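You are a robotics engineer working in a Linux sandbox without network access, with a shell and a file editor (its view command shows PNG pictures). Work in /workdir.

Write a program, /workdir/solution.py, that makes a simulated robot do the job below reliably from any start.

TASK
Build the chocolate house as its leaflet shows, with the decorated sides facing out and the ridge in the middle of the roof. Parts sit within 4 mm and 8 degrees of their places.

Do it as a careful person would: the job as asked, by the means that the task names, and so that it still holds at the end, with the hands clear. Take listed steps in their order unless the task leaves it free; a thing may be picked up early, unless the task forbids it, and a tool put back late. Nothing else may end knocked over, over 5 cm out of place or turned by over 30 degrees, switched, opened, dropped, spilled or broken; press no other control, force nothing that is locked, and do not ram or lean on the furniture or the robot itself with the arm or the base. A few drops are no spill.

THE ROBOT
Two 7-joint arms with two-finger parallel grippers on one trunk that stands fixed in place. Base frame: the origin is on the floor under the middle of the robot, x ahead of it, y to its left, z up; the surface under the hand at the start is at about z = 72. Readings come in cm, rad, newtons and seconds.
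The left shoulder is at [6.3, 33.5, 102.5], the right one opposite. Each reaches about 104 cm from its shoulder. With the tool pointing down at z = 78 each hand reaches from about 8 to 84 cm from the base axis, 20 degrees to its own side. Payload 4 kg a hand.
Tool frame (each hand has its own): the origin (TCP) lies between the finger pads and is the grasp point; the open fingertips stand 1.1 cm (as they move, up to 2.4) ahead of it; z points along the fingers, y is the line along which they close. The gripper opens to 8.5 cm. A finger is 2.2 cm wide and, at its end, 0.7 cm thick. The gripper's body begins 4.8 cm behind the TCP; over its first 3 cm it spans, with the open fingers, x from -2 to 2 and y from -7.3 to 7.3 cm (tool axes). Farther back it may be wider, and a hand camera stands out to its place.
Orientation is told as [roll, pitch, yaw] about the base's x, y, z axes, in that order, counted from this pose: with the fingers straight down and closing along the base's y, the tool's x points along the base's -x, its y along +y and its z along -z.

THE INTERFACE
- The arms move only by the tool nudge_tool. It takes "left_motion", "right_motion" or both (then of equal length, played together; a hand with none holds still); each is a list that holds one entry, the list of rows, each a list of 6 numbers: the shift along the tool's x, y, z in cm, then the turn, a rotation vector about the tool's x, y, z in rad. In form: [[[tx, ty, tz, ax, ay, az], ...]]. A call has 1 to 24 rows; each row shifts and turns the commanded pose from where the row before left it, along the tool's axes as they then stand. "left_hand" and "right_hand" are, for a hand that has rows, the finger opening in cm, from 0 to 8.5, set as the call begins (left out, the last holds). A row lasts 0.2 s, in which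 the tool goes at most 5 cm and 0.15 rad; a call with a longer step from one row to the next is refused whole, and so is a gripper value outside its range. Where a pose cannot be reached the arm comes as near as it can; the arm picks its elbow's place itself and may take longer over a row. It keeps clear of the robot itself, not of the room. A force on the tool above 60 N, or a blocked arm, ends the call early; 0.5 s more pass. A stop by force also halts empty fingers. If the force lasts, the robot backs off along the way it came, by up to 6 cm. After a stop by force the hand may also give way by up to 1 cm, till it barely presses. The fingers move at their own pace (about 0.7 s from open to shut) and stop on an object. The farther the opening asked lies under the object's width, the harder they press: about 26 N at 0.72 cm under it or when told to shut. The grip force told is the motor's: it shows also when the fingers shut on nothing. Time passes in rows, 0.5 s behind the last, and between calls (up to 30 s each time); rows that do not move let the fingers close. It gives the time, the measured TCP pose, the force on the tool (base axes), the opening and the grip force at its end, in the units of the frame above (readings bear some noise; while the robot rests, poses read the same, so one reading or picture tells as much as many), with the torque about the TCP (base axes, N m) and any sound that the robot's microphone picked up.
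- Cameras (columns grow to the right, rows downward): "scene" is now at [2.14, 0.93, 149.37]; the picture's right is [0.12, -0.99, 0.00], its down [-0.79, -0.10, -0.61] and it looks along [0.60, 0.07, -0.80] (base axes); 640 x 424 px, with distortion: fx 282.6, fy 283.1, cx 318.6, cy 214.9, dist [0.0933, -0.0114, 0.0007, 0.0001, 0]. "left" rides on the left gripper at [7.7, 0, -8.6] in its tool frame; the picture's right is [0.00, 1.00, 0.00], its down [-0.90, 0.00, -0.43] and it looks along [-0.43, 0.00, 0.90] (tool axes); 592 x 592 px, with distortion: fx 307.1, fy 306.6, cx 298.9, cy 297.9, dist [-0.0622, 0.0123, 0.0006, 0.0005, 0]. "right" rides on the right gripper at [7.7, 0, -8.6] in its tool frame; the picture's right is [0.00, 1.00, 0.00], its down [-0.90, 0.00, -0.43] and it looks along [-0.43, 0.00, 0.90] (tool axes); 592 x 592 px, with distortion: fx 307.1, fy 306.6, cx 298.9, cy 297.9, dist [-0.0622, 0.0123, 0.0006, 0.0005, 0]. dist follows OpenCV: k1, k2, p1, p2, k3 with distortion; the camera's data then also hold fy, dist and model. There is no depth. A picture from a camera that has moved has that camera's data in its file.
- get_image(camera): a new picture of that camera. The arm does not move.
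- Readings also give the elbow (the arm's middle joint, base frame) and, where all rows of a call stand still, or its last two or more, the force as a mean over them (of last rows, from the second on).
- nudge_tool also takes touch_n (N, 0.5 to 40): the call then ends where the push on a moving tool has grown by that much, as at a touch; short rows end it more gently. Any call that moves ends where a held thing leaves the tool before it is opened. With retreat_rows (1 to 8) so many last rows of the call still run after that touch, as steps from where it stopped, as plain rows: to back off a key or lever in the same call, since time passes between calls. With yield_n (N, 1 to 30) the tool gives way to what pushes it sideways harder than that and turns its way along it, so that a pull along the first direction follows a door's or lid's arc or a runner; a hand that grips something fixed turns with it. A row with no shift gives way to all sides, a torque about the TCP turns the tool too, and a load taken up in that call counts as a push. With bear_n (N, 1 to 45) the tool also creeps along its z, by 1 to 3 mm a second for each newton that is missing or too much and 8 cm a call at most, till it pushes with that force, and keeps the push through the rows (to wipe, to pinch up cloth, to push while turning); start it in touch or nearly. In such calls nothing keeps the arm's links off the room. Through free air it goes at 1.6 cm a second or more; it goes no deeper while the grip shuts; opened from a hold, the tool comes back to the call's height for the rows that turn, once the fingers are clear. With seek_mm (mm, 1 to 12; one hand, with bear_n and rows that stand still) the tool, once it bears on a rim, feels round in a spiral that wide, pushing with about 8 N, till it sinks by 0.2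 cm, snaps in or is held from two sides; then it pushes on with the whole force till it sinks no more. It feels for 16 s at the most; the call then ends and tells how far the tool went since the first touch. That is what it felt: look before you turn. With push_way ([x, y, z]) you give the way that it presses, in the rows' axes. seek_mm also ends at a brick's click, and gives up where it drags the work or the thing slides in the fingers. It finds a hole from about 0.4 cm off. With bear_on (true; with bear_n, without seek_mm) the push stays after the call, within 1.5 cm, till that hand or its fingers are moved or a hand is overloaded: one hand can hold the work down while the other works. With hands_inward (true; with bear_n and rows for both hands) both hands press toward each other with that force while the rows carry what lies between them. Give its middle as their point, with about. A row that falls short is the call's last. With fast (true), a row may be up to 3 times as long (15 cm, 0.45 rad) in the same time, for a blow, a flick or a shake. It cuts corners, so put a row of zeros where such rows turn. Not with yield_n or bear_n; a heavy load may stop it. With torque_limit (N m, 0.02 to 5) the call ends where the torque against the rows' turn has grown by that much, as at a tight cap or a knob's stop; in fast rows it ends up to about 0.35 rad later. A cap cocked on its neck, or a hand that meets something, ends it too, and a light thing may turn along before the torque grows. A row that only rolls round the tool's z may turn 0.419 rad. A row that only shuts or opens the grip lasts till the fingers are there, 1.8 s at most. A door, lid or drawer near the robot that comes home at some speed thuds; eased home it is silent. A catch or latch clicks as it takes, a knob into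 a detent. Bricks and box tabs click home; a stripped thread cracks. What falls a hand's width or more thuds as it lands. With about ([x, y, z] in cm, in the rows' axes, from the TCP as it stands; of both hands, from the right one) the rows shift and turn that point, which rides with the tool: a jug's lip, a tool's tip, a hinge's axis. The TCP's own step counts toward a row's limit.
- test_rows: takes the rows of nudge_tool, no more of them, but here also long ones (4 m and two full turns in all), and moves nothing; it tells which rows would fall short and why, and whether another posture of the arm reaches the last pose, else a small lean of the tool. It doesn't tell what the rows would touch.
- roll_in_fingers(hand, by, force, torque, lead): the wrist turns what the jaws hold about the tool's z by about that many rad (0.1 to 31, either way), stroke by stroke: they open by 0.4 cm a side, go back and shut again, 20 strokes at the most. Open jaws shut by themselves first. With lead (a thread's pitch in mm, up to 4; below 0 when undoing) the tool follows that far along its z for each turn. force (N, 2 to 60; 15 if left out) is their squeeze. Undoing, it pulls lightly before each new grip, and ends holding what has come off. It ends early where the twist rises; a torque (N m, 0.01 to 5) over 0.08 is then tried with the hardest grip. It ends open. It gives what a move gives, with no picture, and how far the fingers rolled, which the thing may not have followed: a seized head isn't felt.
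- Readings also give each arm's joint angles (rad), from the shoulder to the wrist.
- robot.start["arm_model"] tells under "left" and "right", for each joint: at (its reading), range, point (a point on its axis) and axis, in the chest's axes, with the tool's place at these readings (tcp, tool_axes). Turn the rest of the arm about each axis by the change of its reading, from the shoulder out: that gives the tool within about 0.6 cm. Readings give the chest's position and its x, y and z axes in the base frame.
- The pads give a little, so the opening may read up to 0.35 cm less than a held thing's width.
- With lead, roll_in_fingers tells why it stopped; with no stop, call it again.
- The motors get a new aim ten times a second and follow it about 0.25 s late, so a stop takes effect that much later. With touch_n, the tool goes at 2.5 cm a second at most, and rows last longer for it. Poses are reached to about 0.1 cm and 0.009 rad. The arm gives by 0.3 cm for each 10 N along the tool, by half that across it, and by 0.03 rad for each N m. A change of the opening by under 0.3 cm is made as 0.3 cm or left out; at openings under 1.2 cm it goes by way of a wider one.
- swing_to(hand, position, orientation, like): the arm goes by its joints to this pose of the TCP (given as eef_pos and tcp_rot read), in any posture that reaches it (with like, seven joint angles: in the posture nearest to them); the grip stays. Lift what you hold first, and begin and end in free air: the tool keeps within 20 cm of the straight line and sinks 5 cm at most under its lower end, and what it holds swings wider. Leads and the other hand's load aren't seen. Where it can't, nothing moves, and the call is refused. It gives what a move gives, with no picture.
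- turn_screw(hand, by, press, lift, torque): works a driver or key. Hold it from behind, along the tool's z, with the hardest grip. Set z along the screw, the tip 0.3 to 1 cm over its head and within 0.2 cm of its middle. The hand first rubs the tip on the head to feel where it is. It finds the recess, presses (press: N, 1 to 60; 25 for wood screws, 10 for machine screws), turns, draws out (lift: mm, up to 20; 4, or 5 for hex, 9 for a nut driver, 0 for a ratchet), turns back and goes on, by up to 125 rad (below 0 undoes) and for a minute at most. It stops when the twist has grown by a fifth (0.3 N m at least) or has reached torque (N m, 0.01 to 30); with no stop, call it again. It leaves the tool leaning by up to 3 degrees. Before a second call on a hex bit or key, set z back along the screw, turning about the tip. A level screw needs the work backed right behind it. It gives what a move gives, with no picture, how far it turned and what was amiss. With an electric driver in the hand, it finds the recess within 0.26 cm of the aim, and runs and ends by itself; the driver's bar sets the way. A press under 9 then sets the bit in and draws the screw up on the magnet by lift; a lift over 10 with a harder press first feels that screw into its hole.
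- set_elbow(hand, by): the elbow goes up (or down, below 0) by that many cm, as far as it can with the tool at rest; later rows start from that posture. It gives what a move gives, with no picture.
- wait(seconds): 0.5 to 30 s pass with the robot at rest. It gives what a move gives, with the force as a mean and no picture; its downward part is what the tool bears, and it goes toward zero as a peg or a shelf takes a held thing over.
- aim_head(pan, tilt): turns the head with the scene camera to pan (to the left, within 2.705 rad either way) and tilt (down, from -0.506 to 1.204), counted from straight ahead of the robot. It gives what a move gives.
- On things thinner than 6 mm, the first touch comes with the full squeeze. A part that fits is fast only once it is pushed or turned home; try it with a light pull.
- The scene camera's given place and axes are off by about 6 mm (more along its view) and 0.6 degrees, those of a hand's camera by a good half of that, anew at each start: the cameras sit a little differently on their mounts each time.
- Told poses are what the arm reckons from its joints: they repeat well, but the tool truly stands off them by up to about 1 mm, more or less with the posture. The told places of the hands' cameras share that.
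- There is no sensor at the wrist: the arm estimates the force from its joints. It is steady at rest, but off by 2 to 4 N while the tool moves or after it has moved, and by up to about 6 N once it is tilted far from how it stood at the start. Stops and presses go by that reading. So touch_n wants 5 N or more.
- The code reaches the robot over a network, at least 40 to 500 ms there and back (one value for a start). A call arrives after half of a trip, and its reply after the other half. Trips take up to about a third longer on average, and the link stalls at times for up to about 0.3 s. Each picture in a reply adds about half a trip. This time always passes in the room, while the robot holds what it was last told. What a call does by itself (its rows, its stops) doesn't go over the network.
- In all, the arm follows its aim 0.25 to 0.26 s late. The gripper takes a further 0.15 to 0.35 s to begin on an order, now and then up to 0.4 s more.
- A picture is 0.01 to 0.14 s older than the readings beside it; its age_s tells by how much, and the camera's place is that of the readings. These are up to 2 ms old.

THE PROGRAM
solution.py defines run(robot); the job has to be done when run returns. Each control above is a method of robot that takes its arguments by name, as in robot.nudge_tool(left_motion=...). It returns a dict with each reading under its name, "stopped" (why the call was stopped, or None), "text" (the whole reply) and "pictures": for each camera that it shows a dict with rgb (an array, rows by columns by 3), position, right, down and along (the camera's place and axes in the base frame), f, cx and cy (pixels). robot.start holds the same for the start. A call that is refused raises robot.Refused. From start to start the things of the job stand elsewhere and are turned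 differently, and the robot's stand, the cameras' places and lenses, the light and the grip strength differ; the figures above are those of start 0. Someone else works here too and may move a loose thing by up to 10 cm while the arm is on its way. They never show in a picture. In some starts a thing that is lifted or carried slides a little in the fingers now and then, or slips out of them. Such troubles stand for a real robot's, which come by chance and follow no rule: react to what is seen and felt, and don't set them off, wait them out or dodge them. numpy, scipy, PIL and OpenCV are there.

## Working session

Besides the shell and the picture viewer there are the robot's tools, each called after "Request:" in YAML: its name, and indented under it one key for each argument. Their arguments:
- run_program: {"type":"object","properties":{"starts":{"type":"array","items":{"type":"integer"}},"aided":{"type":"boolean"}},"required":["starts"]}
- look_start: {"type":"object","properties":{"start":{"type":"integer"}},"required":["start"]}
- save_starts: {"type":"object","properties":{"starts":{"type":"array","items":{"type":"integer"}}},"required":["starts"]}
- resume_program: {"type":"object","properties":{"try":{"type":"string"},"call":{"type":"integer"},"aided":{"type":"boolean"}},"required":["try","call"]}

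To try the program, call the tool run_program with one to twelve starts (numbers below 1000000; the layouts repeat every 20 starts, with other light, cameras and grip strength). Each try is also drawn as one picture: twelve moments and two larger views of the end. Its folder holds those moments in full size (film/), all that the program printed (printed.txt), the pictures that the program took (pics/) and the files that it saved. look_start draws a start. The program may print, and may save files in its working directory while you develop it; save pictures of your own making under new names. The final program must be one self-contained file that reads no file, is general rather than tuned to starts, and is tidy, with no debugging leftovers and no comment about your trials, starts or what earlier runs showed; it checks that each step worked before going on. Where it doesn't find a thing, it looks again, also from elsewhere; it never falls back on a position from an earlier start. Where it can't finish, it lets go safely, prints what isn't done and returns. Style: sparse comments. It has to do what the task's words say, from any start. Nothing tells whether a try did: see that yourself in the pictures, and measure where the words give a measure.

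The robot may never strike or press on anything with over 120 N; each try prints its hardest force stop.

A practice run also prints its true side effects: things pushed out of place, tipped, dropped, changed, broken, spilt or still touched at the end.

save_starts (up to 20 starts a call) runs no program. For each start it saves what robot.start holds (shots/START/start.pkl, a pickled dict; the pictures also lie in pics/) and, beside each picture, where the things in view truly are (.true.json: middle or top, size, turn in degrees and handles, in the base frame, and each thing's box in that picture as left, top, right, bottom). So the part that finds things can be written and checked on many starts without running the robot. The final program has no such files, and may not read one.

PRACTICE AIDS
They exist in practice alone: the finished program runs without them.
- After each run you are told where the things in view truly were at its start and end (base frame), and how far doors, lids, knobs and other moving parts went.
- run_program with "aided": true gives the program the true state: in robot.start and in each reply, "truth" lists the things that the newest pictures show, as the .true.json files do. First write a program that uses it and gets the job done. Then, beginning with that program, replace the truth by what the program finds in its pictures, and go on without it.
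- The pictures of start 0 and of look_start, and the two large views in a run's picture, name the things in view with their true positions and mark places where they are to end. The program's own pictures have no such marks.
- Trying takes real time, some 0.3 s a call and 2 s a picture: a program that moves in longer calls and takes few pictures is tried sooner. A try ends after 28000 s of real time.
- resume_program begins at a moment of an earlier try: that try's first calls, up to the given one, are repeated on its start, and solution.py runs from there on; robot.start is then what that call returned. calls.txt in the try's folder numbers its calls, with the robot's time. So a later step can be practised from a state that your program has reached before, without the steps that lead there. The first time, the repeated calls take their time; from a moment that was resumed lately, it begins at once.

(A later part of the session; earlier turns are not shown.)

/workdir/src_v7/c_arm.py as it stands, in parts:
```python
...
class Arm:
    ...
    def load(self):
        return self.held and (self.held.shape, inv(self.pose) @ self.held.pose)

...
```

```bash
cd /workdir; grep -E "TAKE|PUT#|DONE|TROUBLE|HOLD|FOUND|PUSH" runs/031_start71/log.txt | cut -c1-210 | awk -F'[][ ]' '$2>=420' | head -90; sed -n 280,372p src/e_build.py
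```

```text
[421 2284s]  HOLD#1837  [-0.03  0.01 -0.03] [-0. -0.  0.] TRUE off [0.05 0.03 0.06] yaw 163.0/167 tilt 2/0
[426 2293s]  HOLD#1851  [ 0.06 -0.02  0.03] [-0.   0.1  0. ] TRUE off [ 0.06 -0.02  0.09] yaw 163.0/167 tilt 2/0
[431 2303s]  HOLD#1865  [ 0.01 -0.   -0.  ] [-0. -0.  0.] TRUE off [ 0.03 -0.02  0.07] yaw 163.0/167 tilt 1/0
[436 2312s]  HOLD#1879  [-0.03 -0.04 -0.05] [-0. -0.  0.] TRUE off [-0.01 -0.1   0.01] yaw 163.0/167 tilt 2/0
[439 2319s]  HOLD#1893  [-0.01  0.05  0.02] [-0.  -0.1  0. ] TRUE off [0.05 0.02 0.07] yaw 163.0/167 tilt 1/1
[444 2328s]  HOLD#1907  [ 0.02 -0.01 -0.01] [-0.   0.1  0. ] TRUE off [ 0.05 -0.02  0.11] yaw 163.0/167 tilt 1/1
[447 2334s]  HOLD#1921  [ 0.01  0.02 -0.02] [-0.   0.1  0. ] TRUE off [-0.   -0.06  0.01] yaw 171.0/175 tilt 1/0
[452 2344s]  HOLD#1935  [0.   0.03 0.02] [-0.  -0.1  0. ] TRUE off [ 0.02 -0.08  0.03] yaw 171.0/175 tilt 2/0
[455 2352s]  HOLD#1949  [-0.03 -0.06  0.03] [-0.  -0.1  0. ] TRUE off [-0.01 -0.07  0.04] yaw 155.0/159 tilt 2/0
[458 2362s] TROUBLE in put the tree does not go in
[458 2362s] PUT#1958 tree base [ 8.2 -2.6  0. ] q [ 0.85  0.84 -0.06  1.53  0.34  0.92  0.84] FACE 0.71
[462 2366s]  HOLD#1966  [0.03 0.04 0.02] [-0.   0.2  0. ] TRUE off [-0.02 -0.06  0.01] yaw 145.0/167 tilt 2/0
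[465 2374s]  HOLD#1980  [-0.02  0.02 -0.03] [ 0. -0. -0.] TRUE off [-0.04  0.01  0.03] yaw 145.0/167 tilt 2/0
[470 2383s]  HOLD#1994  [ 0.   -0.01 -0.01] [-0. -0.  0.] TRUE off [-0.05 -0.    0.05] yaw 145.0/166 tilt 2/0
[475 2392s]  HOLD#2008  [-0.04  0.    0.01] [ 0.  -0.2 -0. ] TRUE off [-0.02 -0.02  0.08] yaw 145.0/167 tilt 1/1
[478 2398s]  HOLD#2022  [0.04 0.02 0.01] [ 0.   0.1 -0. ] TRUE off [0.01 0.   0.05] yaw 149.0/171 tilt 2/0
[483 2407s]  HOLD#2036  [-0.   -0.04  0.03] [ 0.  -0.1  0. ] TRUE off [-0.   -0.03  0.02] yaw 149.0/171 tilt 2/0
[486 2414s]  HOLD#2050  [ 0.01 -0.   -0.06] [ 0.   0.1 -0. ] TRUE off [-0.    0.01  0.03] yaw 141.0/163 tilt 2/0
[491 2423s]  HOLD#2064  [-0.05  0.   -0.03] [-0.  -0.1  0. ] TRUE off [ 0.03 -0.07  0.03] yaw 141.0/163 tilt 2/0
[494 2429s]  HOLD#2078  [ 0.02 -0.01  0.  ] [ 0.   0.1 -0. ] TRUE off [-0.04 -0.08  0.1 ] yaw 145.0/167 tilt 2/0
[499 2438s]  HOLD#2092  [0.03 0.01 0.06] [ 0.  -0.2 -0. ] TRUE off [ 0.03 -0.01  0.03] yaw 146.0/167 tilt 2/0
[504 2447s]  HOLD#2106  [-0.02  0.04  0.  ] [ 0.  -0.1 -0. ] TRUE off [ 0.02 -0.03  0.04] yaw 145.0/167 tilt 2/0
[509 2456s]  HOLD#2120  [-0.   -0.05 -0.02] [0. 0. 0.] TRUE off [-0.03 -0.01  0.  ] yaw 145.0/167 tilt 2/0
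[514 2465s]  HOLD#2134  [0.01 0.01 0.  ] [ 0. -0. -0.] TRUE off [ 0.01 -0.04 -0.01] yaw 146.0/167 tilt 2/0
[517 2471s]  HOLD#2148  [-0.01 -0.    0.  ] [ 0.   0.1 -0. ] TRUE off [ 0.01 -0.06 -0.  ] yaw 153.0/175 tilt 2/0
[522 2480s]  HOLD#2162  [0.03 0.03 0.  ] [ 0.   0.3 -0. ] TRUE off [ 0.05 -0.03  0.01] yaw 153.0/175 tilt 2/1
[525 2489s]  HOLD#2176  [-0.03  0.01 -0.  ] [-0. -0.  0.] TRUE off [ 0.02 -0.04  0.02] yaw 138.0/159 tilt 2/0
[528 2497s] TROUBLE in put the tree does not go in
[532 2504s] PUT#2190 tree base [ 8.2 -2.6  0. ] q [ 0.86  0.81 -0.07  1.61  0.4   0.82  1.07] FACE 0.52
[537 2514s]  HOLD#2199  [-0.03 -0.02  0.03] [ 0.  -0.1 -0. ] TRUE off [0.   0.01 0.01] yaw 128.0/167 tilt 2/1
[540 2521s]  HOLD#2213  [-0.01  0.01 -0.  ] [ 0.  0. -0.] TRUE off [ 0.01  0.02 -0.  ] yaw 128.0/167 tilt 2/0
[545 2531s]  HOLD#2227  [ 0.02 -0.02 -0.06] [0.  0.3 0. ] TRUE off [-0.02 -0.02  0.05] yaw 128.0/167 tilt 2/0
[550 2540s]  HOLD#2241  [0.03 0.02 0.  ] [ 0.   0.1 -0. ] TRUE off [ 0.02 -0.03  0.02] yaw 128.0/167 tilt 2/0
[553 2546s]  HOLD#2255 SLID [0.05 0.04 0.39] [ 0.   5.3 -0. ] TRUE off [ 0.02  0.11 -0.09] yaw 134.0/171 tilt 1/5
[556 2553s]  HOLD#2269 SLID [-0.07  0.02 -0.09] [-0.  -7.9  0. ] TRUE off [-0.03  0.    0.04] yaw 134.0/171 tilt 4/8
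[561 2564s]  HOLD#2283  [ 0.07 -0.03 -0.02] [-0.   0.2  0. ] TRUE off [0.02 0.06 0.05] yaw 134.0/171 tilt 4/1
[564 2570s]  HOLD#2297  [-0.02 -0.01 -0.03] [-0.   0.1  0. ] TRUE off [-0.01  0.03  0.06] yaw 126.0/163 tilt 4/0
[569 2579s]  HOLD#2311  [ 0.01 -0.02 -0.03] [-0.   0.1  0. ] TRUE off [-0.06  0.04  0.07] yaw 125.0/162 tilt 4/0
[572 2586s]  HOLD#2325  [-0.01  0.03 -0.01] [ 0.   0.3 -0. ] TRUE off [-0.05 -0.03  0.09] yaw 129.0/167 tilt 4/1
[577 2596s]  HOLD#2339  [ 0.02 -0.01  0.03] [-0.  -0.1  0. ] TRUE off [-0.03 -0.03  0.08] yaw 130.0/167 tilt 4/1
[582 2605s]  HOLD#2353 SLID [-0.08 -0.06  0.21] [ 0.   8.1 -0. ] TRUE off [ 0.16  0.15 -0.1 ] yaw 130.0/167 tilt 3/8
[585 2613s]  HOLD#2367  [ 0.06  0.02 -0.05] [-0.   0.2  0. ] TRUE off [ 0.12  0.17 -0.12] yaw 129.0/167 tilt 4/0
[590 2624s]  HOLD#2381  [-0.06  0.    0.01] [-0.   0.2  0. ] TRUE off [ 0.07  0.15 -0.13] yaw 130.0/167 tilt 5/0
[595 2635s]  HOLD#2395 SLID [ 0.07  0.01 -0.08] [ 0.  -6.9  0. ] TRUE off [-0.02  0.07  0.02] yaw 130.0/167 tilt 5/7
[598 2644s]  HOLD#2409  [-0.02 -0.   -0.01] [-0.  -0.3  0. ] TRUE off [0.02 0.1  0.03] yaw 138.0/175 tilt 2/0
[603 2653s]  HOLD#2423  [-0.03  0.01  0.  ] [-0.  -0.3  0. ] TRUE off [0.02 0.1  0.01] yaw 137.0/175 tilt 2/1
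[606 2660s]  HOLD#2437  [ 0.04 -0.02  0.  ] [-0.  0.  0.] TRUE off [ 0.05  0.06 -0.01] yaw 122.0/159 tilt 3/0
[609 2670s] TROUBLE in put the tree does not go in
[609 2670s] PUT#2446 tree base [ 8.2 -2.6  0. ] q [ 0.85  0.76 -0.08  1.71  0.45  0.7   1.33] FACE 0.89
[613 2674s]  HOLD#2454  [ 0.06  0.   -0.05] [-0.   0.2  0. ] TRUE off [0.02 0.01 0.01] yaw 112.0/167 tilt 3/1
[616 2683s]  HOLD#2468  [-0.01  0.   -0.02] [ 0.   0.7 -0. ] TRUE off [ 0.01 -0.04  0.08] yaw 111.0/167 tilt 2/0
[621 2693s]  HOLD#2482  [-0.    0.01 -0.03] [ 0.   0.8 -0. ] TRUE off [-0.07 -0.04  0.04] yaw 111.0/167 tilt 2/1
[626 2703s]  HOLD#2496  [ 0.01 -0.04  0.02] [-0.   0.8  0. ] TRUE off [-0.03 -0.05  0.02] yaw 111.0/167 tilt 2/1
[629 2709s]  HOLD#2510  [-0.    0.01  0.03] [ 0. -0. -0.] TRUE off [ 0.04 -0.    0.06] yaw 116.0/171 tilt 0/0
[634 2719s]  HOLD#2524  [-0.01  0.    0.03] [-0.   0.3  0. ] TRUE off [-0.05  0.04  0.05] yaw 115.0/170 tilt 1/1
[637 2726s]  HOLD#2538  [-0.    0.01 -0.05] [-0.   0.4 -0. ] TRUE off [-0.    0.04 -0.  ] yaw 108.0/163 tilt 0/1
[642 2734s]  HOLD#2552  [ 0.03 -0.03  0.04] [-0.   0.2  0. ] TRUE off [-0.01 -0.02  0.01] yaw 107.0/163 tilt 0/1
[645 2741s]  HOLD#2566  [-0.02  0.03 -0.01] [ 0.   0.4 -0. ] TRUE off [ 0.01 -0.   -0.03] yaw 112.0/167 tilt 1/1
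[650 2750s]  HOLD#2580  [ 0.   -0.02  0.02] [-0.   0.2 -0. ] TRUE off [0.03 0.04 0.02] yaw 112.0/167 tilt 1/0
[655 2759s]  HOLD#2594  [-0.01  0.   -0.03] [-0.   0.2  0. ] TRUE off [-0.02  0.04  0.02] yaw 112.0/167 tilt 0/1
[660 2770s]  HOLD#2608  [0.03 0.02 0.02] [-0.   0.2 -0. ] TRUE off [-0.04  0.02 -0.06] yaw 112.0/167 tilt 1/0
[665 2779s]  HOLD#2622  [-0.01  0.    0.01] [-0.  -0.1  0. ] TRUE off [ 0.06 -0.03  0.01] yaw 112.0/167 tilt 1/0
[668 2786s]  HOLD#2636  [-0. -0.  0.] [ 0.  -0.2 -0. ] TRUE off [0.02 0.02 0.  ] yaw 120.0/175 tilt 1/1
[673 2797s]  HOLD#2650  [-0.03  0.01 -0.01] [ 0. -0. -0.] TRUE off [-0.01  0.04  0.03] yaw 119.0/175 tilt 1/1
[676 2806s]  HOLD#2664 SLID [0.04 0.01 0.35] [0.  0.9 0. ] TRUE off [ 0.04  0.07 -0.05] yaw 105.0/159 tilt 1/1
[679 2814s]  HOLD#2678  [ 0.04 -0.03 -0.02] [-0.  -0.2  0. ] TRUE off [ 0.12  0.1  -0.05] yaw 104.0/159 tilt 2/0
[682 2824s] TROUBLE in put the tree does not go in
[690 2854s] PUT#2843 tree base [ 8.2 -2.6  0. ] q [ 0.82  0.95 -0.05  1.28  0.21  1.2   0.37] FACE 0.16
[698 2890s]  HOLD#2852  [-0.04  0.01  0.03] [ 0.  -0.5 -0. ] TRUE off [-0.05  0.1   0.01] yaw -175.0/-103 tilt 1/1
[701 2897s]  HOLD#2866  [-0.01  0.02  0.  ] [ 0.  -0.5 -0. ] TRUE off [ 0.01  0.16 -0.08] yaw -176.0/-103 tilt 1/1
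[706 2906s]  HOLD#2880  [-0.02 -0.03 -0.05] [ 0.  -0.1 -0. ] TRUE off [-0.04  0.18  0.01] yaw -176.0/-103 tilt 1/1
[711 2916s]  HOLD#2894  [ 0.01  0.04 -0.01] [-0.  -0.1  0. ] TRUE off [-0.07  0.13 -0.05] yaw -176.0/-103 tilt 1/1
[714 2922s]  HOLD#2908  [-0.02 -0.01  0.04] [-0.  -0.3  0. ] TRUE off [-0.05  0.09 -0.04] yaw -171.0/-99 tilt 1/1
[719 2931s]  HOLD#2922  [-0.03 -0.03 -0.01] [-0.  0.  0.] TRUE off [-0.01  0.15 -0.04] yaw -171.0/-99 tilt 0/0
[722 2938s]  HOLD#2936  [ 0.01  0.03 -0.01] [-0.   0.1  0. ] TRUE off [-0.06  0.14 -0.02] yaw -179.0/-107 tilt 0/1
[727 2947s]  HOLD#2950  [ 0.   -0.03 -0.01] [-0.  0.  0.] TRUE off [-0.01  0.15 -0.05] yaw -179.0/-107 tilt 0/1
[730 2953s]  HOLD#2964  [0.09 0.03 0.  ] [-0.   0.1  0. ] TRUE off [0.01 0.14 0.  ] yaw -176.0/-103 tilt 0/0
[735 2963s]  HOLD#2978  [ 0.    0.01 -0.01] [-0.   0.3  0. ] TRUE off [-0.    0.03  0.  ] yaw -175.0/-103 tilt 0/0
[738 2970s]  HOLD#2992  [ 0.01 -0.   -0.03] [ 0.   0.2 -0. ] TRUE off [ 0.03  0.04 -0.05] yaw -175.0/-103 tilt 0/0
[743 2982s]  HOLD#3006  [-0.03 -0.    0.06] [ 0.  -0.8 -0. ] TRUE off [-0.01  0.06  0.01] yaw -175.0/-103 tilt 2/1
[748 2992s]  HOLD#3020  [-0.    0.   -0.07] [ 0.   0.1 -0. ] TRUE off [-0.01  0.03 -0.02] yaw -175.0/-103 tilt 1/0
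[753 3002s]  HOLD#3034  [0.02 0.01 0.04] [ 0.  -0.4 -0. ] TRUE off [ 0.03  0.07 -0.03] yaw -175.0/-103 tilt 1/1
[756 3010s]  HOLD#3048  [-0.02 -0.03 -0.06] [-0. -0.  0.] TRUE off [0.01 0.09 0.01] yaw -168.0/-95 tilt 1/1
[761 3020s]  HOLD#3062  [ 0.01 -0.03  0.01] [-0.  -0.3  0. ] TRUE off [-0.02  0.04  0.01] yaw -168.0/-95 tilt 1/1
[764 3029s]  HOLD#3076  [0.03 0.03 0.06] [-0.  -0.3  0. ] TRUE off [ 0.04 -0.05 -0.03] yaw 177.0/-111 tilt 0/1
[767 3039s] TROUBLE in put the tree does not go in
[771 3045s] PUT#3090 tree base [ 8.2 -2.6  0. ] q [ 0.84  0.9  -0.06  1.39  0.27  1.08  0.6 ] FACE 0.07
[776 3053s]  HOLD#3099  [-0.05  0.01 -0.01] [ 0.   0.3 -0. ] TRUE off [0.02 0.09 0.01] yaw 167.0/-103 tilt 0/0
[779 3061s]  HOLD#3107  [-0.01  0.02 -0.02] [-0.  -0.1  0. ] TRUE off [ 0.02  0.1  -0.04] yaw 166.0/-103 tilt 0/0
[783 3070s]  HOLD#3121  [-0.06  0.    0.05] [ 0.  -0.3 -0. ] TRUE off [-0.02  0.08 -0.03] yaw 166.0/-103 tilt 1/1
                self.locate(self.base, pictures, 6)
            self.measure(pictures[-1:], self.base, 0.6, 0.7)
            seen_from.append(inv(self.base.pose) @ pictures[-1].pose)
        spreads = np.r_[spread((0.4, 0.4, 0.6), 0.5), spread((2, 2, 0.06), (0.3, 0.3, 5))]
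        level(self.base)

        def errors(x):
            mount, base = twist(x[:6] * spreads[:6]), self.base.pose @ twist(x[6:] * spreads[6:])
            return np.concatenate([x] + [untwist(inv(p.told @ mount) @ base @ S) / spread(0.04, 0.1)
                                         for p, S in zip(pictures, seen_from)])

        result = least_squares(errors, np.zeros(12))
        if abs(result.fun).max() > 7:
            raise Trouble(f"the pictures of the {arm.side} hand disagree")
        arm.mount.local = twist(result.x[:6] * spreads[:6])
        self.base.local = self.base.local @ twist(result.x[6:] * spreads[6:])
        arm.calibrated = True
        self.park(arm)

    def calibrate_head(self):
        """Corrects the head camera's pose by the base, which the hands have measured, and the other things with it."""
        picture = self.overview()
        before = picture.pose
        if share(fit([picture], [self.base], self.room(), {self.head: spread(0.6, 0.7)}, [self.head])) < 0.6:
            self.head.local = np.eye(4)
        correction = picture.pose @ inv(before)
        for root in {t.root for t in self.room()} - {self.base}:
            root.local = correction @ root.local
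            level(root)
        self.review(picture)
        self.outset = Colours(picture, self.room())

    def check_hold(self, arm, pictures):
        """Measures how the part lies in the fingers; returns whether it has slid. A plate can hang askew once
        the pads hold only its rim."""
        pads = arm.held.parent
        was = pads.local

        def by_rim():
            P = apply(arm.load[1], arm.held.shape.points)
            return arm.grip.width < 1 and P[abs(P[:, 0]) < 1.1, 2].min(initial=9) > fingertip(arm.grip.width) - 1.1

        def attempt(askew):
            aside, tilt = (0.15, 3) if askew else (0.05, 0.05)
            close, *wide = (spread((by, aside, by), (tilt, degrees, tilt))
                            for by, degrees in ((0.07, 0.8), (0.3, 2), (0.7, 7), (0.5, 25)))
            pads.local = was
            return refit(pictures, arm.held, pads, self.room(), close, wide), pads.local

        fits = [(0.35, was), attempt(by_rim())]
        if fits[1][0] < 0.55 and arm.grip.width < 1:
            agrees, local = attempt(True)
            fits.append((agrees * by_rim() - 0.1, local))
        pads.local = max(fits, key=first)[1]
        return not near(was, pads.local, 0.3, 3)


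# ---------------------------------------------------------------- building

def sits(part, pose, rest):
    """Whether the part at that pose is as near to rest as the task asks. A tree's spin doesn't show."""
    if pose is None:
        return False
    distance, degrees = apart(pose @ shift(*part.shape.centre), rest @ shift(*part.shape.centre))
    if part.name == "tree":
        degrees = np.degrees(norm(pose[:3, 2] - rest[:3, 2]))
    return distance < (0.28 if part.name == "ridge" else 0.4) and degrees < 6


class Builder(Surveyor):
    # Offsets (along, across, degrees) at which a part is offered to its slot. A tree can spin unseen in the fingers.
    OFFERS = [(0, 0, 0), (0.16, 0, 0), (-0.16, 0, 0), (0, 0.13, 0), (0, -0.13, 0), (0, 0, 0), (0.3, 0, 0), (-0.3, 0, 0)]
    SPINS = [(0, 0, 0), (0, 0, 0), (0, 0, 4), (0, 0, -4), (0.1, 0, 0), (-0.1, 0, 0), (0, 0.1, 0), (0, -0.1, 0), (0, 0, 8), (0, 0, -8)]

    def __init__(self, robot):
        super().__init__(robot)
        self.built = {}

    def take(self, plan):
        arm, part, grip = plan.arm, plan.part, plan.grip
        giver = arm.other if plan.meeting else None

        def tool():
            return part.pose @ turn("x", plan.lean) @ grip.pose

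        def look(reach):
            pictures = [giver.picture(), arm.picture()] if giver else [arm.picture()]
            if giver:
                self.check_hold(giver, pictures)
            else:
                self.measure(pictures, part.root, reach)
            return pictures
```

```bash
cd /workdir; grep -E "TAKE|PUT#|DONE|TROUBLE|FOUND|PUSH" runs/031_start71/log.txt | cut -c1-210 | head -70; awk -F'[][ ]' '$2>=385 && $2<=412' runs/031_start71/log.txt | grep -E "nudge|HOLD|base " | cut -c1-230 | head -60; cat g28.py
```

```text
[0 0s] PUT#2 tree base [-8.2 -2.6  0. ] q [ 0.18  0.71 -0.05  1.94 -0.47  0.51 -1.31] FACE 0.35
[5 832s] TROUBLE in put the left hand touched something
[5 832s] PUT#21 tree base [-8.2 -2.6  0. ] q [ 0.28  0.69 -0.02  1.92 -0.28  0.51 -1.55] FACE 0.34
[10 851s] TROUBLE in put the left hand touched something
[15 862s] PUT#46 tree base [-8.2 -2.6  0. ] q [ 0.39  0.69  0.01  1.88 -0.09  0.55 -1.81] FACE 0.02
[22 888s] TROUBLE in put the left hand touched something
[22 888s] PUT#66 tree base [-8.2 -2.6  0. ] q [ 0.39  0.69  0.01  1.88 -0.09  0.55 -1.8 ] FACE 0.34
[27 910s] TROUBLE in put the left hand touched something
[56 1052s] TROUBLE in check_seated the roof slab does not sit right
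[67 1102s] FOUND roof slab [46.15 -4.93 73.48] [ 0.07  0.2  -0.98] [-0.85  0.52  0.05] TRUE off [-0.05  0.07 -0.02] yaw 58.0/58 tilt 87/87
[80 1168s] FOUND roof slab [51.18 12.66 76.5 ] [-0.14 -0.59 -0.8 ] [ 0.97 -0.23  0.  ] TRUE off [-0.02 -0.04 -0.1 ] yaw -104.0/-104 tilt 90/90
[90 1211s] FOUND ridge [ 43.72 -12.29  74.73] [ 0.98 -0.2   0.  ] [ 0.19  0.92 -0.34] TRUE off [-0.08 -0.09 -0.07] yaw 79.0/79 tilt 108/110
[90 1211s] PUT#524 tree roof holder [ 5.2 -8.5  0. ] q [ 0.12  0.54 -0.07  2.34  0.17  0.27  0.98] FACE 0.14
[153 1348s] DONE tree TRUE off [-0.05  0.06  0.02] yaw -175.0/-175 tilt 0/0
[153 1348s] TAKE#1002 roof slab left cost 3.4 lean 0  at [48.63 13.42 76.68] grip [-2.29 -1.47  2.65] [-0.14  0.99  0.  ] [0. 0. 1.] q [ 0.05  0.85 -0.08  1.71 -0.67  0.76 -0.91] -> [-0.05  0.83 -0.12  1.86 -1.
[165 1403s] PUT#1013 roof slab base [-4.6   2.    5.43] q [-0.05  0.83 -0.12  1.86 -1.1   0.82  1.06] FACE 0.94
[181 1430s] DONE roof slab TRUE off [-0.04 -0.11 -0.11] yaw 167.0/167 tilt 45/45
[181 1430s] TROUBLE in advance there is no grip for the roof slab
[194 1497s] FOUND roof slab [46.16 -4.98 73.54] [ 0.07  0.21 -0.97] [-0.85  0.52  0.05] TRUE off [-0.04  0.02  0.04] yaw 58.0/58 tilt 87/87
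[194 1497s] TROUBLE in advance there is no grip for the roof slab
[208 1571s] FOUND roof slab [46.11 -5.   73.49] [ 0.08  0.21 -0.98] [-0.85  0.52  0.05] TRUE off [-0.09 -0.   -0.01] yaw 58.0/58 tilt 87/87
[208 1571s] PUSH roof slab [-1.7   1.05  0.  ]
[217 1618s] TROUBLE in advance there is no grip for the roof slab
[226 1657s] FOUND roof slab [44.29 -4.34 73.49] [ 0.05  0.21 -0.98] [-0.9   0.43  0.05] TRUE off [-0.01  0.06 -0.01] yaw 64.0/64 tilt 87/87
[226 1657s] PUSH roof slab [-1.8   0.87  0.  ]
[235 1705s] TROUBLE in advance there is no grip for the roof slab
[263 1842s] FOUND roof slab [42.1  -4.04 73.49] [ 0.09  0.2  -0.98] [-0.94  0.34 -0.01] TRUE off [-0.1   0.06 -0.01] yaw 70.0/70 tilt 89/91
[263 1842s] PUSH roof slab [-1.88  0.68 -0.  ]
[272 1886s] TROUBLE in advance there is no grip for the roof slab
[283 1932s] FOUND roof slab [40.15 -3.67 73.46] [ 0.05  0.21 -0.98] [-0.95  0.31  0.02] TRUE off [-0.05  0.03  0.06] yaw 71.0/71 tilt 89/89
[283 1932s] TAKE#1471 roof slab right cost 4.1 lean 0  at [42.65 -4.56 73.64] grip [-2.5  -1.49  2.65] [0. 1. 0.] [0. 0. 1.] q [ 0.56  0.71 -0.06  2.03 -0.46  0.26 -2.06] -> [ 0.22  0.77 -0.2   2.    1.44 -0.51
[293 1974s] PUT#1482 roof slab base [4.6  2.   5.43] q [ 0.22  0.77 -0.2   2.    1.44 -0.51  1.04] FACE 0.85
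[310 2011s] DONE roof slab TRUE off [ 0.13  0.05 -0.09] yaw -13.0/-13 tilt 45/45
[310 2011s] TAKE#1533 ridge right cost 3.8 lean 0  at [ 43.37 -14.34  75.46] grip [1.91 0.   4.51] [-0.97  0.   -0.26] [-0. -1. -0.] q [ 0.84  1.04  0.13  1.34  0.24  1.27 -2.64] -> [ 0.16  0.98 -0.1   2.08 -1.
[322 2049s] PUT#1544 ridge base [0.   2.   8.95] q [ 0.16  0.98 -0.1   2.08 -1.99  1.2  -0.04] FACE 0.53
[340 2092s] DONE ridge TRUE off [ 0.13 -0.1   0.09] yaw -103.0/-103 tilt 0/0
[347 2118s] TAKE#1630 tree left cost 1.0 lean 0  at [34.88 27.53 73.57] grip [-0.55 -0.09  3.29] [ 0.26  0.04 -0.97] [-0.16  0.99  0.  ] q [ 0.07  0.68 -0.03  2.12 -0.13  0.6  -0.22] -> [ 0.18  0.73 -0.06  1.94
[356 2144s] PUT#1646 tree base [-8.2 -2.6  0. ] q [ 0.18  0.73 -0.06  1.94 -0.49  0.48 -1.29] FACE 0.35
[372 2174s] DONE tree TRUE off [-0.04 -0.01  0.11] yaw -103.0/-103 tilt 0/0
[372 2174s] TAKE#1697 tree left cost 1.4 lean 0  at [30.53 34.84 73.55] grip [-0.09  0.55  3.29] [ 0.04 -0.26 -0.97] [0.99 0.16 0.  ] q [-0.13  0.64 -0.    2.25 -0.06  0.51 -0.06] -> [ 0.82  0.92 -0.06  1.45  0
[381 2200s] PUT#1713 tree base [ 8.2 -2.6  0. ] q [ 0.82  0.92 -0.06  1.45  0.28  0.98  0.6 ] FACE 0.50
[458 2362s] TROUBLE in put the tree does not go in
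[458 2362s] PUT#1958 tree base [ 8.2 -2.6  0. ] q [ 0.85  0.84 -0.06  1.53  0.34  0.92  0.84] FACE 0.71
[528 2497s] TROUBLE in put the tree does not go in
[532 2504s] PUT#2190 tree base [ 8.2 -2.6  0. ] q [ 0.86  0.81 -0.07  1.61  0.4   0.82  1.07] FACE 0.52
[609 2670s] TROUBLE in put the tree does not go in
[609 2670s] PUT#2446 tree base [ 8.2 -2.6  0. ] q [ 0.85  0.76 -0.08  1.71  0.45  0.7   1.33] FACE 0.89
[682 2824s] TROUBLE in put the tree does not go in
[690 2854s] PUT#2843 tree base [ 8.2 -2.6  0. ] q [ 0.82  0.95 -0.05  1.28  0.21  1.2   0.37] FACE 0.16
[767 3039s] TROUBLE in put the tree does not go in
[771 3045s] PUT#3090 tree base [ 8.2 -2.6  0. ] q [ 0.84  0.9  -0.06  1.39  0.27  1.08  0.6 ] FACE 0.07
[787 3080s] DONE tree TRUE off [-0.01  0.03  0.09] yaw 167.0/-103 tilt 0/0
[787 3080s] TAKE#3138 fence left cost 0.9 lean 0  at [41.19 36.46 73.54] grip [0.   0.   2.68] [ 0.  0. -1.] [-1. -0. -0.] q [-0.33  0.67 -0.3   2.16  0.52  0.37  2.66] -> [ 0.69  0.75 -0.05  1.85  0.07  0.55 -
[796 3110s] PUT#3154 fence base [ 5.2 -6.9  0. ] q [ 0.69  0.75 -0.05  1.85  0.07  0.55 -0.56] FACE 0.49
[813 3146s] DONE fence TRUE off [-0.03  0.1  -0.04] yaw 77.0/77 tilt 0/0
[813 3146s] TAKE#3197 fence left cost 1.1 lean 0  at [36.02 36.05 73.57] grip [0.   0.19 2.67] [ 0.   -0.14 -0.99] [-1. -0. -0.] q [-0.35  0.68 -0.34  2.19  0.47  0.49  2.69] -> [ 0.55  0.66  0.02  2.13  0.13  
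[824 3182s] PUT#3213 fence base [-5.2 -6.9  0. ] q [ 0.55  0.66  0.02  2.13  0.13  0.21 -0.42] FACE 0.64
[840 3214s] DONE fence TRUE off [-0.04  0.05  0.05] yaw 77.0/77 tilt 0/0
[386 2215s]     nudge l 9 [43.32 -7.99 89.11] d [ -7.85 -18.18  -6.22] err [ 0.02  0.   -0.09] 0.4 q [ 0.71  0.91 -0.51  1.07  0.54  1.48  0.45] w 2.85 F [-1.6, -2.0, 3.1] 
[387 2220s]     nudge l 18 [44.7  -4.54 80.95] d [ 1.43  3.37 -8.13] err [-0.05  0.08 -0.03] 0.1 q [ 0.64  0.97 -0.48  1.24  0.58  1.28  0.42] w 2.85 F [0.3, -1.6, 3.7] 
[389 2220s]  fit#1721 [145, 146] 0.87 base 521/557  slab 47/93  slab 18/30 wall 135/135 gable 134/170 gable 3/3 ridge  | base [-0.08  0.02  0.05] [-0.1  0.  -0.3]; slack [ 0.03 -0.03 -0.02] [-0.2 -0.2  0.2]
[389 2220s]  fit#1722 [145] 0.86 base 194/222  slab 4/5 wall 17/17 gable 12/12 gable 1/1 | base [-0.09  0.02  0.06] [-0.3  0.1 -0.2]
[389 2220s]  fit#1723 [146] 0.85 base 324/337  slab 41/88  slab 18/30 wall 119/119 gable 126/158 gable 2/2 ridge  | slack [-0.1  -0.19 -0.07] [-0.4 -0.   0.3]
[389 2220s]  fit#1724 [145, 146] 0.86 base 517/559  slab 48/93  slab 18/30 wall 137/137 gable 133/170 gable 3/3 ridge  | base [0.   0.   0.01] [0. 0. 0.]; slack [ 0.02 -0.03 -0.02] [-0. -0.  0.]
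[389 2220s]  HOLD#1725 SLID [ 0.1  -0.    0.78] [-0.   0.3  0. ] TRUE off [-0.04 -0.09  0.06] yaw 163.0/167 tilt 1/0
[390 2228s]     nudge l 10 [42.91 -1.44 79.04] d [-1.72  3.09 -1.91] err [-0.07  0.01  0.  ] 0.3 q [ 0.61  0.94 -0.47  1.4   0.59  1.17  0.37] w 2.85 F [-1.3, 2.4, 2.6] 
[392 2228s]  fit#1735 [147, 148] 0.84 base 515/565  slab 54/107  slab 19/29 wall 144/161 gable 132/176 gable 2/2 ridge | base [-0.03 -0.02  0.02] [ 0.1  0.2 -0.1]; slack [ 0.05 -0.06  0.02] [-0.2 -0.2  0.2]
[392 2228s]  fit#1736 [147] 0.78 base 205/238  slab 9/18 wall 24/38 gable 10/18 | base [-0.04 -0.01  0.02] [ 0.   0.2 -0.1]
[392 2228s]  fit#1737 [148] 0.84 base 302/325  slab 42/89  slab 19/30 wall 123/123 gable 124/158 gable 2/2 ridge  | slack [ 0.04 -0.14  0.02] [-0.3 -0.1  0.1]
[392 2228s]  fit#1738 [147, 148] 0.83 base 513/566  slab 53/107  slab 19/30 wall 143/161 gable 131/176 gable 2/2 ridge | base [-0.   -0.01  0.01] [ 0.1  0.1 -0. ]; slack [ 0.06 -0.03 -0.  ] [-0.  -0.1 -0. ]
[392 2228s]  HOLD#1739  [-0.09 -0.14  0.17] [-0. -1.  0.] TRUE off [ 0.02 -0.07  0.03] yaw 163.0/167 tilt 1/1
[393 2235s]     nudge l 1 [42.9  -1.48 79.16] d [-0.11 -0.06  0.08] err [0.1  0.02 0.04] 0.1 q [ 0.6   0.93 -0.47  1.41  0.59  1.15  0.38] w 2.85 F [0.6, -1.1, 2.5] 
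[394 2236s]     nudge l 7 [42.8  -1.53 78.81] d [-0.1  -0.02 -1.29] err [ 0.   -0.03  0.94] 0.2 q [ 0.61  0.93 -0.47  1.41  0.6   1.14  0.38] w 2.85 F [-0.5, 0.4, 2.5] stopped in row 5 (left hand): the force on the tool changed by
[395 2238s]     nudge l 1 [42.92 -1.42 79.11] d [0.1  0.05 0.35] err [ 0.02  0.06 -0.05] 0.0 q [ 0.6   0.93 -0.47  1.41  0.59  1.15  0.38] w 2.85 F [-0.9, -1.8, 0.8] 
[397 2238s]  fit#1749 [149, 150] 0.84 base 554/603  slab 53/108  slab 19/29 wall 144/161 gable 132/176 gable 1/1 ridge | base [0.04 0.01 0.06] [ 0.1  0.2 -0. ]; slack [ 0.11 -0.04 -0.01] [-0.2 -0.2  0.1]
[397 2238s]  fit#1750 [149] 0.77 base 239/278  slab 5/19 wall 24/38 gable 10/18 | base [0.04 0.03 0.06] [-0.1  0.1  0.1]
[397 2238s]  fit#1751 [150] 0.83 base 304/329  slab 39/91  slab 19/30 wall 123/123 gable 127/158 gable 1/1 ridge  | slack [ 0.01 -0.13 -0.05] [-0.4 -0.1  0.2]
[397 2238s]  fit#1752 [149, 150] 0.83 base 554/608  slab 46/109  slab 19/30 wall 147/161 gable 131/176 gable 1/1 ridge | base [0. 0. 0.] [-0. -0.  0.]; slack [ 0.02 -0.03 -0.01] [-0. -0.  0.]
[397 2238s]  HOLD#1753  [ 0.03  0.06 -0.02] [-0. -0.  0.] TRUE off [ 0.08 -0.01 -0.01] yaw 163.0/167 tilt 2/0
[398 2243s]     nudge l 1 [42.81 -1.56 79.23] d [-0.07 -0.09  0.04] err [-0.04 -0.05  0.08] 0.1 q [ 0.61  0.93 -0.47  1.41  0.59  1.15  0.38] w 2.85 F [-1.7, -1.3, 0.9] 
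[399 2245s]     nudge l 7 [42.82 -1.57 78.8 ] d [ 0.04  0.05 -1.33] err [-0.03 -0.06  0.9 ] 0.4 q [ 0.61  0.93 -0.47  1.42  0.6   1.14  0.37] w 2.85 F [0.7, -0.3, 2.6] stopped in row 5 (left hand): the force on the tool changed by
[400 2247s]     nudge l 1 [42.78 -1.5  79.23] d [-0.01  0.01  0.43] err [-0.03  0.06  0.  ] 0.1 q [ 0.61  0.92 -0.47  1.41  0.59  1.15  0.38] w 2.85 F [0.7, -0.2, 1.7] 
[402 2247s]  fit#1763 [151, 152] 0.84 base 540/584  slab 55/111  slab 19/29 wall 144/161 gable 133/176 gable 3/3 ridge | base [-0.01  0.01  0.04] [0.1 0.1 0. ]; slack [ 0.05 -0.05 -0.02] [-0.2 -0.2  0.2]
[402 2247s]  fit#1764 [151] 0.80 base 235/261  slab 8/21 wall 25/39 gable 11/18 | base [-0.01  0.02  0.04] [-0.   0.1  0. ]
[402 2247s]  fit#1765 [152] 0.84 base 304/325  slab 40/92  slab 19/30 wall 123/123 gable 127/158 gable 3/3 ridge  | slack [ 0.02 -0.11 -0.02] [-0.3 -0.1  0.2]
[402 2247s]  fit#1766 [151, 152] 0.84 base 539/584  slab 56/111  slab 19/30 wall 147/161 gable 132/176 gable 3/3 ridge | base [ 0.   -0.01  0.  ] [ 0.1  0.  -0. ]; slack [ 0.03 -0.01 -0.01] [-0. -0. -0.]
[402 2247s]  HOLD#1767  [0.05 0.01 0.  ] [-0.  0.  0.] TRUE off [ 0.02 -0.03  0.09] yaw 163.0/167 tilt 2/0
[403 2253s]     nudge l 3 [43.04 -1.5  79.07] d [ 0.15  0.03 -0.07] err [ 0.11 -0.03 -0.09] 0.1 q [ 0.6   0.93 -0.46  1.39  0.57  1.16  0.34] w 2.85 F [-1.1, -1.2, 0.4] 
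[405 2253s]  fit#1777 [153, 154] 0.81 base 494/564  slab 49/108  slab 19/30 wall 143/164 gable 133/176 gable 2/2 ridge | base [-0.02 -0.02  0.05] [0. 0. 0.]; slack [ 0.01 -0.02  0.01] [-0.2 -0.1  0.3]
[405 2253s]  fit#1778 [153] 0.78 base 222/250  slab 9/21 wall 25/42 gable 10/18 | base [-0.03 -0.01  0.04] [-0.   0.2 -0. ]
[405 2253s]  fit#1779 [154] 0.83 base 296/323  slab 38/87  slab 19/30 wall 123/123 gable 127/158 gable 2/2 ridge  | slack [ 0.01 -0.12  0.  ] [-0.3 -0.1  0.2]
[405 2253s]  fit#1780 [153, 154] 0.81 base 503/568  slab 47/108  slab 19/30 wall 143/164 gable 133/176 gable 2/2 ridge | base [ 0.01 -0.01  0.01] [ 0.  -0.1  0. ]; slack [ 0.01  0.02 -0.  ] [ 0.  -0.   0.1]
[405 2253s]  HOLD#1781  [-0.05  0.02 -0.01] [-0.  -0.2  0. ] TRUE off [0.1  0.02 0.05] yaw 167.0/171 tilt 2/0
[406 2259s]     nudge l 1 [42.94 -1.41 79.22] d [-0.09  0.02  0.1 ] err [-0.01  0.07  0.05] 0.2 q [ 0.6   0.93 -0.46  1.4   0.57  1.16  0.34] w 2.85 F [-1.0, -1.2, 0.2] 
[407 2260s]     nudge l 7 [42.89 -1.45 78.82] d [ 0.01 -0.07 -1.3 ] err [-0.06  0.03  0.9 ] 0.1 q [ 0.6   0.93 -0.46  1.4   0.57  1.15  0.33] w 2.85 F [-2.1, -0.5, 3.4] stopped in row 5 (left hand): the force on the tool changed b
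[408 2262s]     nudge l 1 [42.9  -1.43 79.23] d [0.05 0.04 0.4 ] err [-0.04 -0.02  0.01] 0.2 q [ 0.6   0.93 -0.46  1.4   0.57  1.15  0.34] w 2.85 F [-0.6, -0.9, 0.0] 
[410 2262s]  fit#1791 [155, 156] 0.80 base 499/575  slab 52/112  slab 19/30 wall 150/177 gable 131/176 gable 3/3 ridge | base [0.04 0.   0.03] [-0.1  0.   0. ]; slack [ 0.02 -0.04 -0.03] [-0.2 -0.1  0.3]
[410 2262s]  fit#1792 [155] 0.71 base 199/248  slab 5/23 wall 33/56 gable 12/18 | base [0.04 0.02 0.03] [-0.2  0.1  0.1]
[410 2262s]  fit#1793 [156] 0.83 base 301/327  slab 43/90  slab 19/30 wall 120/123 gable 124/158 gable 3/3 ridge  | slack [-0.05 -0.17 -0.06] [-0.4 -0.1  0.3]
[410 2262s]  fit#1794 [155, 156] 0.80 base 492/575  slab 48/113  slab 19/30 wall 152/178 gable 132/176 gable 3/3 ridge | base [ 0.01 -0.01  0.01] [-0.1 -0.1  0. ]; slack [-0.03 -0.02 -0.03] [-0.1  0.   0.2]
[410 2262s]  HOLD#1795  [ 0.04 -0.01  0.05] [-0. -0.  0.] TRUE off [ 0.07 -0.03  0.05] yaw 167.0/171 tilt 2/0
[411 2269s]     nudge l 5 [42.92 -1.47 79.19] d [-0.06 -0.06 -0.02] err [ 0.08  0.02 -0.02] 0.4 q [ 0.6   0.92 -0.48  1.43  0.61  1.13  0.42] w 2.85 F [-1.7, -1.3, -0.5] 
# pictures of a run between two calls
import sys,glob,os,cv2,numpy as np
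ims=[]
for a in sys.argv[2:]:
    r,lo,hi=a.split(':');d='runs/'+r
    fs=[f for f in sorted(glob.glob(d+'/pics/*.png'),key=lambda p:int(os.path.basename(p).split('_')[0])) if not os.path.basename(f).startswith('000')]
    calls=[int(l.split()[0]) for l in open(d+'/calls.txt') if 'get_image' in l]
    for c,f in zip(calls,fs):
        if int(lo)<=c<=int(hi):
            im=cv2.imread(f);h,w=im.shape[:2];n=int(sys.argv[1])
            im=cv2.resize(im[60:480,86:506] if h==w else im[90:350,190:450],(n,n),interpolation=cv2.INTER_AREA)
            im=((im/255.)**.6*255).astype(np.uint8);cv2.putText(im,'%s c%d'%(r[-2:],c),(3,14),0,.5,(255,0,0),1);ims.append(im)
ims+=[ims[0]*0]*(-len(ims)%7)
cv2.imwrite('v/a.png',np.vstack([np.hstack(ims[i:i+7]) for i in range(0,len(ims),7)]))
```

```bash
cd /workdir; cat > g38.py <<'E'
import pickle,numpy as np,sys
np.set_printoptions(precision=2,suppress=True)
f=open('runs/031_start71/snaps.pkl','rb')
def un(o):
    if isinstance(o,dict) and '@dict' in o: return {k:un(v) for k,v in o['@dict']}
    return o
last=None
while 1:
    try: n,tag,d=pickle.load(f)
    except EOFError: break
    if tag!='truth': continue
    d=un(d)
    if not (360<=d['call']<=460 or 770<d['call']<790): continue
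    t=eval(d['truth'])
    b=[x for x in t if 'base' in x['name']]
    if not b: continue
    b=b[0]; a=np.radians(b['yaw']); R=np.array([[np.cos(a),-np.sin(a),0],[np.sin(a),np.cos(a),0],[0,0,1]])
    s=' '.join('%s y%s t%s'%((np.array(x['centre'])-b['centre'])@R,x['yaw'],x['tilt'])+str(x['centre']) for x in t if x['name'].endswith('tree') and x['centre'][1]<5)
    if s!=last: print(d['call'],b['centre'],b['yaw'],s)
    last=s
E
python3 g38.py; awk -F'[][ ]' '$2>=776 && $2<=787' runs/031_start71/log.txt | grep -E "nudge|HOLD" | cut -c1-230; grep -n -i "tree" src/a_geom.py; python3 g28.py 260 031_start71:388:407
```

```text
360 [47.4, 6.7, 72.8] -103.0 
388 [47.4, 6.7, 72.8] -103.0 [10.72 -0.19  6.7 ] y163.0 t1[44.8, -3.7, 79.5]
389 [47.4, 6.7, 72.8] -103.0 [10.72 -0.19  6.8 ] y163.0 t1[44.8, -3.7, 79.6]
391 [47.4, 6.7, 72.8] -103.0 [ 7.98 -2.57  4.8 ] y163.0 t1[43.1, -0.5, 77.6]
396 [47.4, 6.7, 72.8] -103.0 [ 8.1  -2.65  4.9 ] y163.0 t2[43.0, -0.6, 77.7]
401 [47.4, 6.7, 72.8] -103.0 [ 8.22 -2.72  4.9 ] y163.0 t2[42.9, -0.7, 77.7]
404 [47.4, 6.7, 72.8] -103.0 [ 8.2  -2.62  4.8 ] y167.0 t2[43.0, -0.7, 77.6]
409 [47.4, 6.7, 72.8] -103.0 [ 8.13 -2.74  5.  ] y167.0 t2[42.9, -0.6, 77.8]
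410 [47.4, 6.7, 72.8] -103.0 [ 8.13 -2.74  4.9 ] y167.0 t2[42.9, -0.6, 77.7]
412 [47.4, 6.7, 72.8] -103.0 [ 8.08 -2.55  4.9 ] y159.0 t2[43.1, -0.6, 77.7]
417 [47.4, 6.7, 72.8] -103.0 [ 8.2  -2.62  4.9 ] y159.0 t2[43.0, -0.7, 77.7]
420 [47.4, 6.7, 72.8] -103.0 [ 8.25 -2.82  4.9 ] y163.0 t2[42.8, -0.7, 77.7]
425 [47.4, 6.7, 72.8] -103.0 [ 8.13 -2.74  4.8 ] y163.0 t2[42.9, -0.6, 77.6]
430 [47.4, 6.7, 72.8] -103.0 [ 8.18 -2.53  4.9 ] y163.0 t1[43.1, -0.7, 77.7]
431 [47.4, 6.7, 72.8] -103.0 [ 8.18 -2.53  4.8 ] y163.0 t1[43.1, -0.7, 77.6]
435 [47.4, 6.7, 72.8] -103.0 [ 8.32 -2.7   4.9 ] y163.0 t2[42.9, -0.8, 77.7]
438 [47.4, 6.7, 72.8] -103.0 [ 8.1  -2.65  4.9 ] y163.0 t1[43.0, -0.6, 77.7]
443 [47.4, 6.7, 72.8] -103.0 [ 8.1  -2.65  5.  ] y163.0 t1[43.0, -0.6, 77.8]
444 [47.4, 6.7, 72.8] -103.0 [ 8.1  -2.65  4.9 ] y163.0 t1[43.0, -0.6, 77.7]
446 [47.4, 6.7, 72.8] -103.0 [ 8.1  -2.65  4.9 ] y171.0 t1[43.0, -0.6, 77.7]
451 [47.2, 6.6, 72.8] -103.0 [ 7.98 -2.57  4.9 ] y171.0 t2[42.9, -0.6, 77.7]
454 [47.2, 6.6, 72.8] -103.0 [ 8.08 -2.55  4.9 ] y155.0 t2[42.9, -0.7, 77.7]
771 [47.3, 6.6, 72.8] -103.0 [ 8.22 -2.72  5.  ] y177.0 t0[42.8, -0.8, 77.8]
775 [47.3, 6.6, 72.8] -103.0 [10.22 -6.06  7.7 ] y167.0 t0[39.1, -2.0, 80.5]
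778 [47.3, 6.6, 72.8] -103.0 [ 8.3 -2.6  5. ] y166.0 t0[42.9, -0.9, 77.8]
782 [47.3, 6.6, 72.8] -103.0 [ 8.2  -2.62  3.7 ] y166.0 t1[42.9, -0.8, 76.5]
786 [47.3, 6.6, 72.8] -103.0 [ 8.2  -2.62  3.6 ] y167.0 t0[42.9, -0.8, 76.4]
[776 3053s]  HOLD#3099  [-0.05  0.01 -0.01] [ 0.   0.3 -0. ] TRUE off [0.02 0.09 0.01] yaw 167.0/-103 tilt 0/0
[777 3061s]     nudge l 11 [42.85 -1.77 79.72] d [ 3.78  1.14 -2.76] err [ 0.03 -0.03 -0.01] 0.3 q [ 0.69  0.91 -0.35  1.37  0.5   1.17  0.44] w 2.8 F [-1.8, 0.7, 1.8] 
[779 3061s]  HOLD#3107  [-0.01  0.02 -0.02] [-0.  -0.1  0. ] TRUE off [ 0.02  0.1  -0.04] yaw 166.0/-103 tilt 0/0
[780 3068s]     nudge l 1 [42.81 -1.73 79.68] d [-0.06  0.07 -0.05] err [ 0.02 -0.03  0.01] 0.5 q [ 0.68  0.91 -0.35  1.38  0.5   1.16  0.44] w 2.8 F [0.9, 0.2, 1.7] 
[781 3070s]     nudge l 7 [42.8  -1.75 78.46] d [-0.02  0.03 -1.26] err [ 0.01 -0.05  0.04] 0.2 q [ 0.69  0.93 -0.34  1.39  0.51  1.14  0.42] w 2.8 F [0.5, 2.3, 1.4] 
[783 3070s]  HOLD#3121  [-0.06  0.    0.05] [ 0.  -0.3 -0. ] TRUE off [-0.02  0.08 -0.03] yaw 166.0/-103 tilt 1/1
[784 3078s]     nudge l 4 [42.8  -1.75 78.45] d [0. 0. 0.] err [ 0.    0.   -0.01] 0.1 q [ 0.69  0.93 -0.34  1.39  0.51  1.14  0.43] w 4.93 F [0.4, 1.1, 1.4] 
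[785 3080s]     nudge l 6 [42.78 -1.84 82.04] d [-0.03 -0.08  3.5 ] err [ 0.01 -0.01  0.09] 0.1 q [ 0.69  0.87 -0.35  1.37  0.49  1.21  0.45] w 4.93 F [-0.4, 0.1, 1.4] 
232:    "tree": Shape([(DARK, [(x * r, y * r, z) for x, y in product((-1, 1), repeat=2)
246:                    ("fence", -3.2, -6.6), ("tree", 5.2, -8.5), ("tree", -2.5, -12.2)],
249:SYMMETRY = {"tree": (0, 90, 180, 270), "fence": (0, 180), "ridge": (0, 180)}
259:    ("tree", [spot(8.2, -2.6), spot(-8.2, -2.6)]),
```

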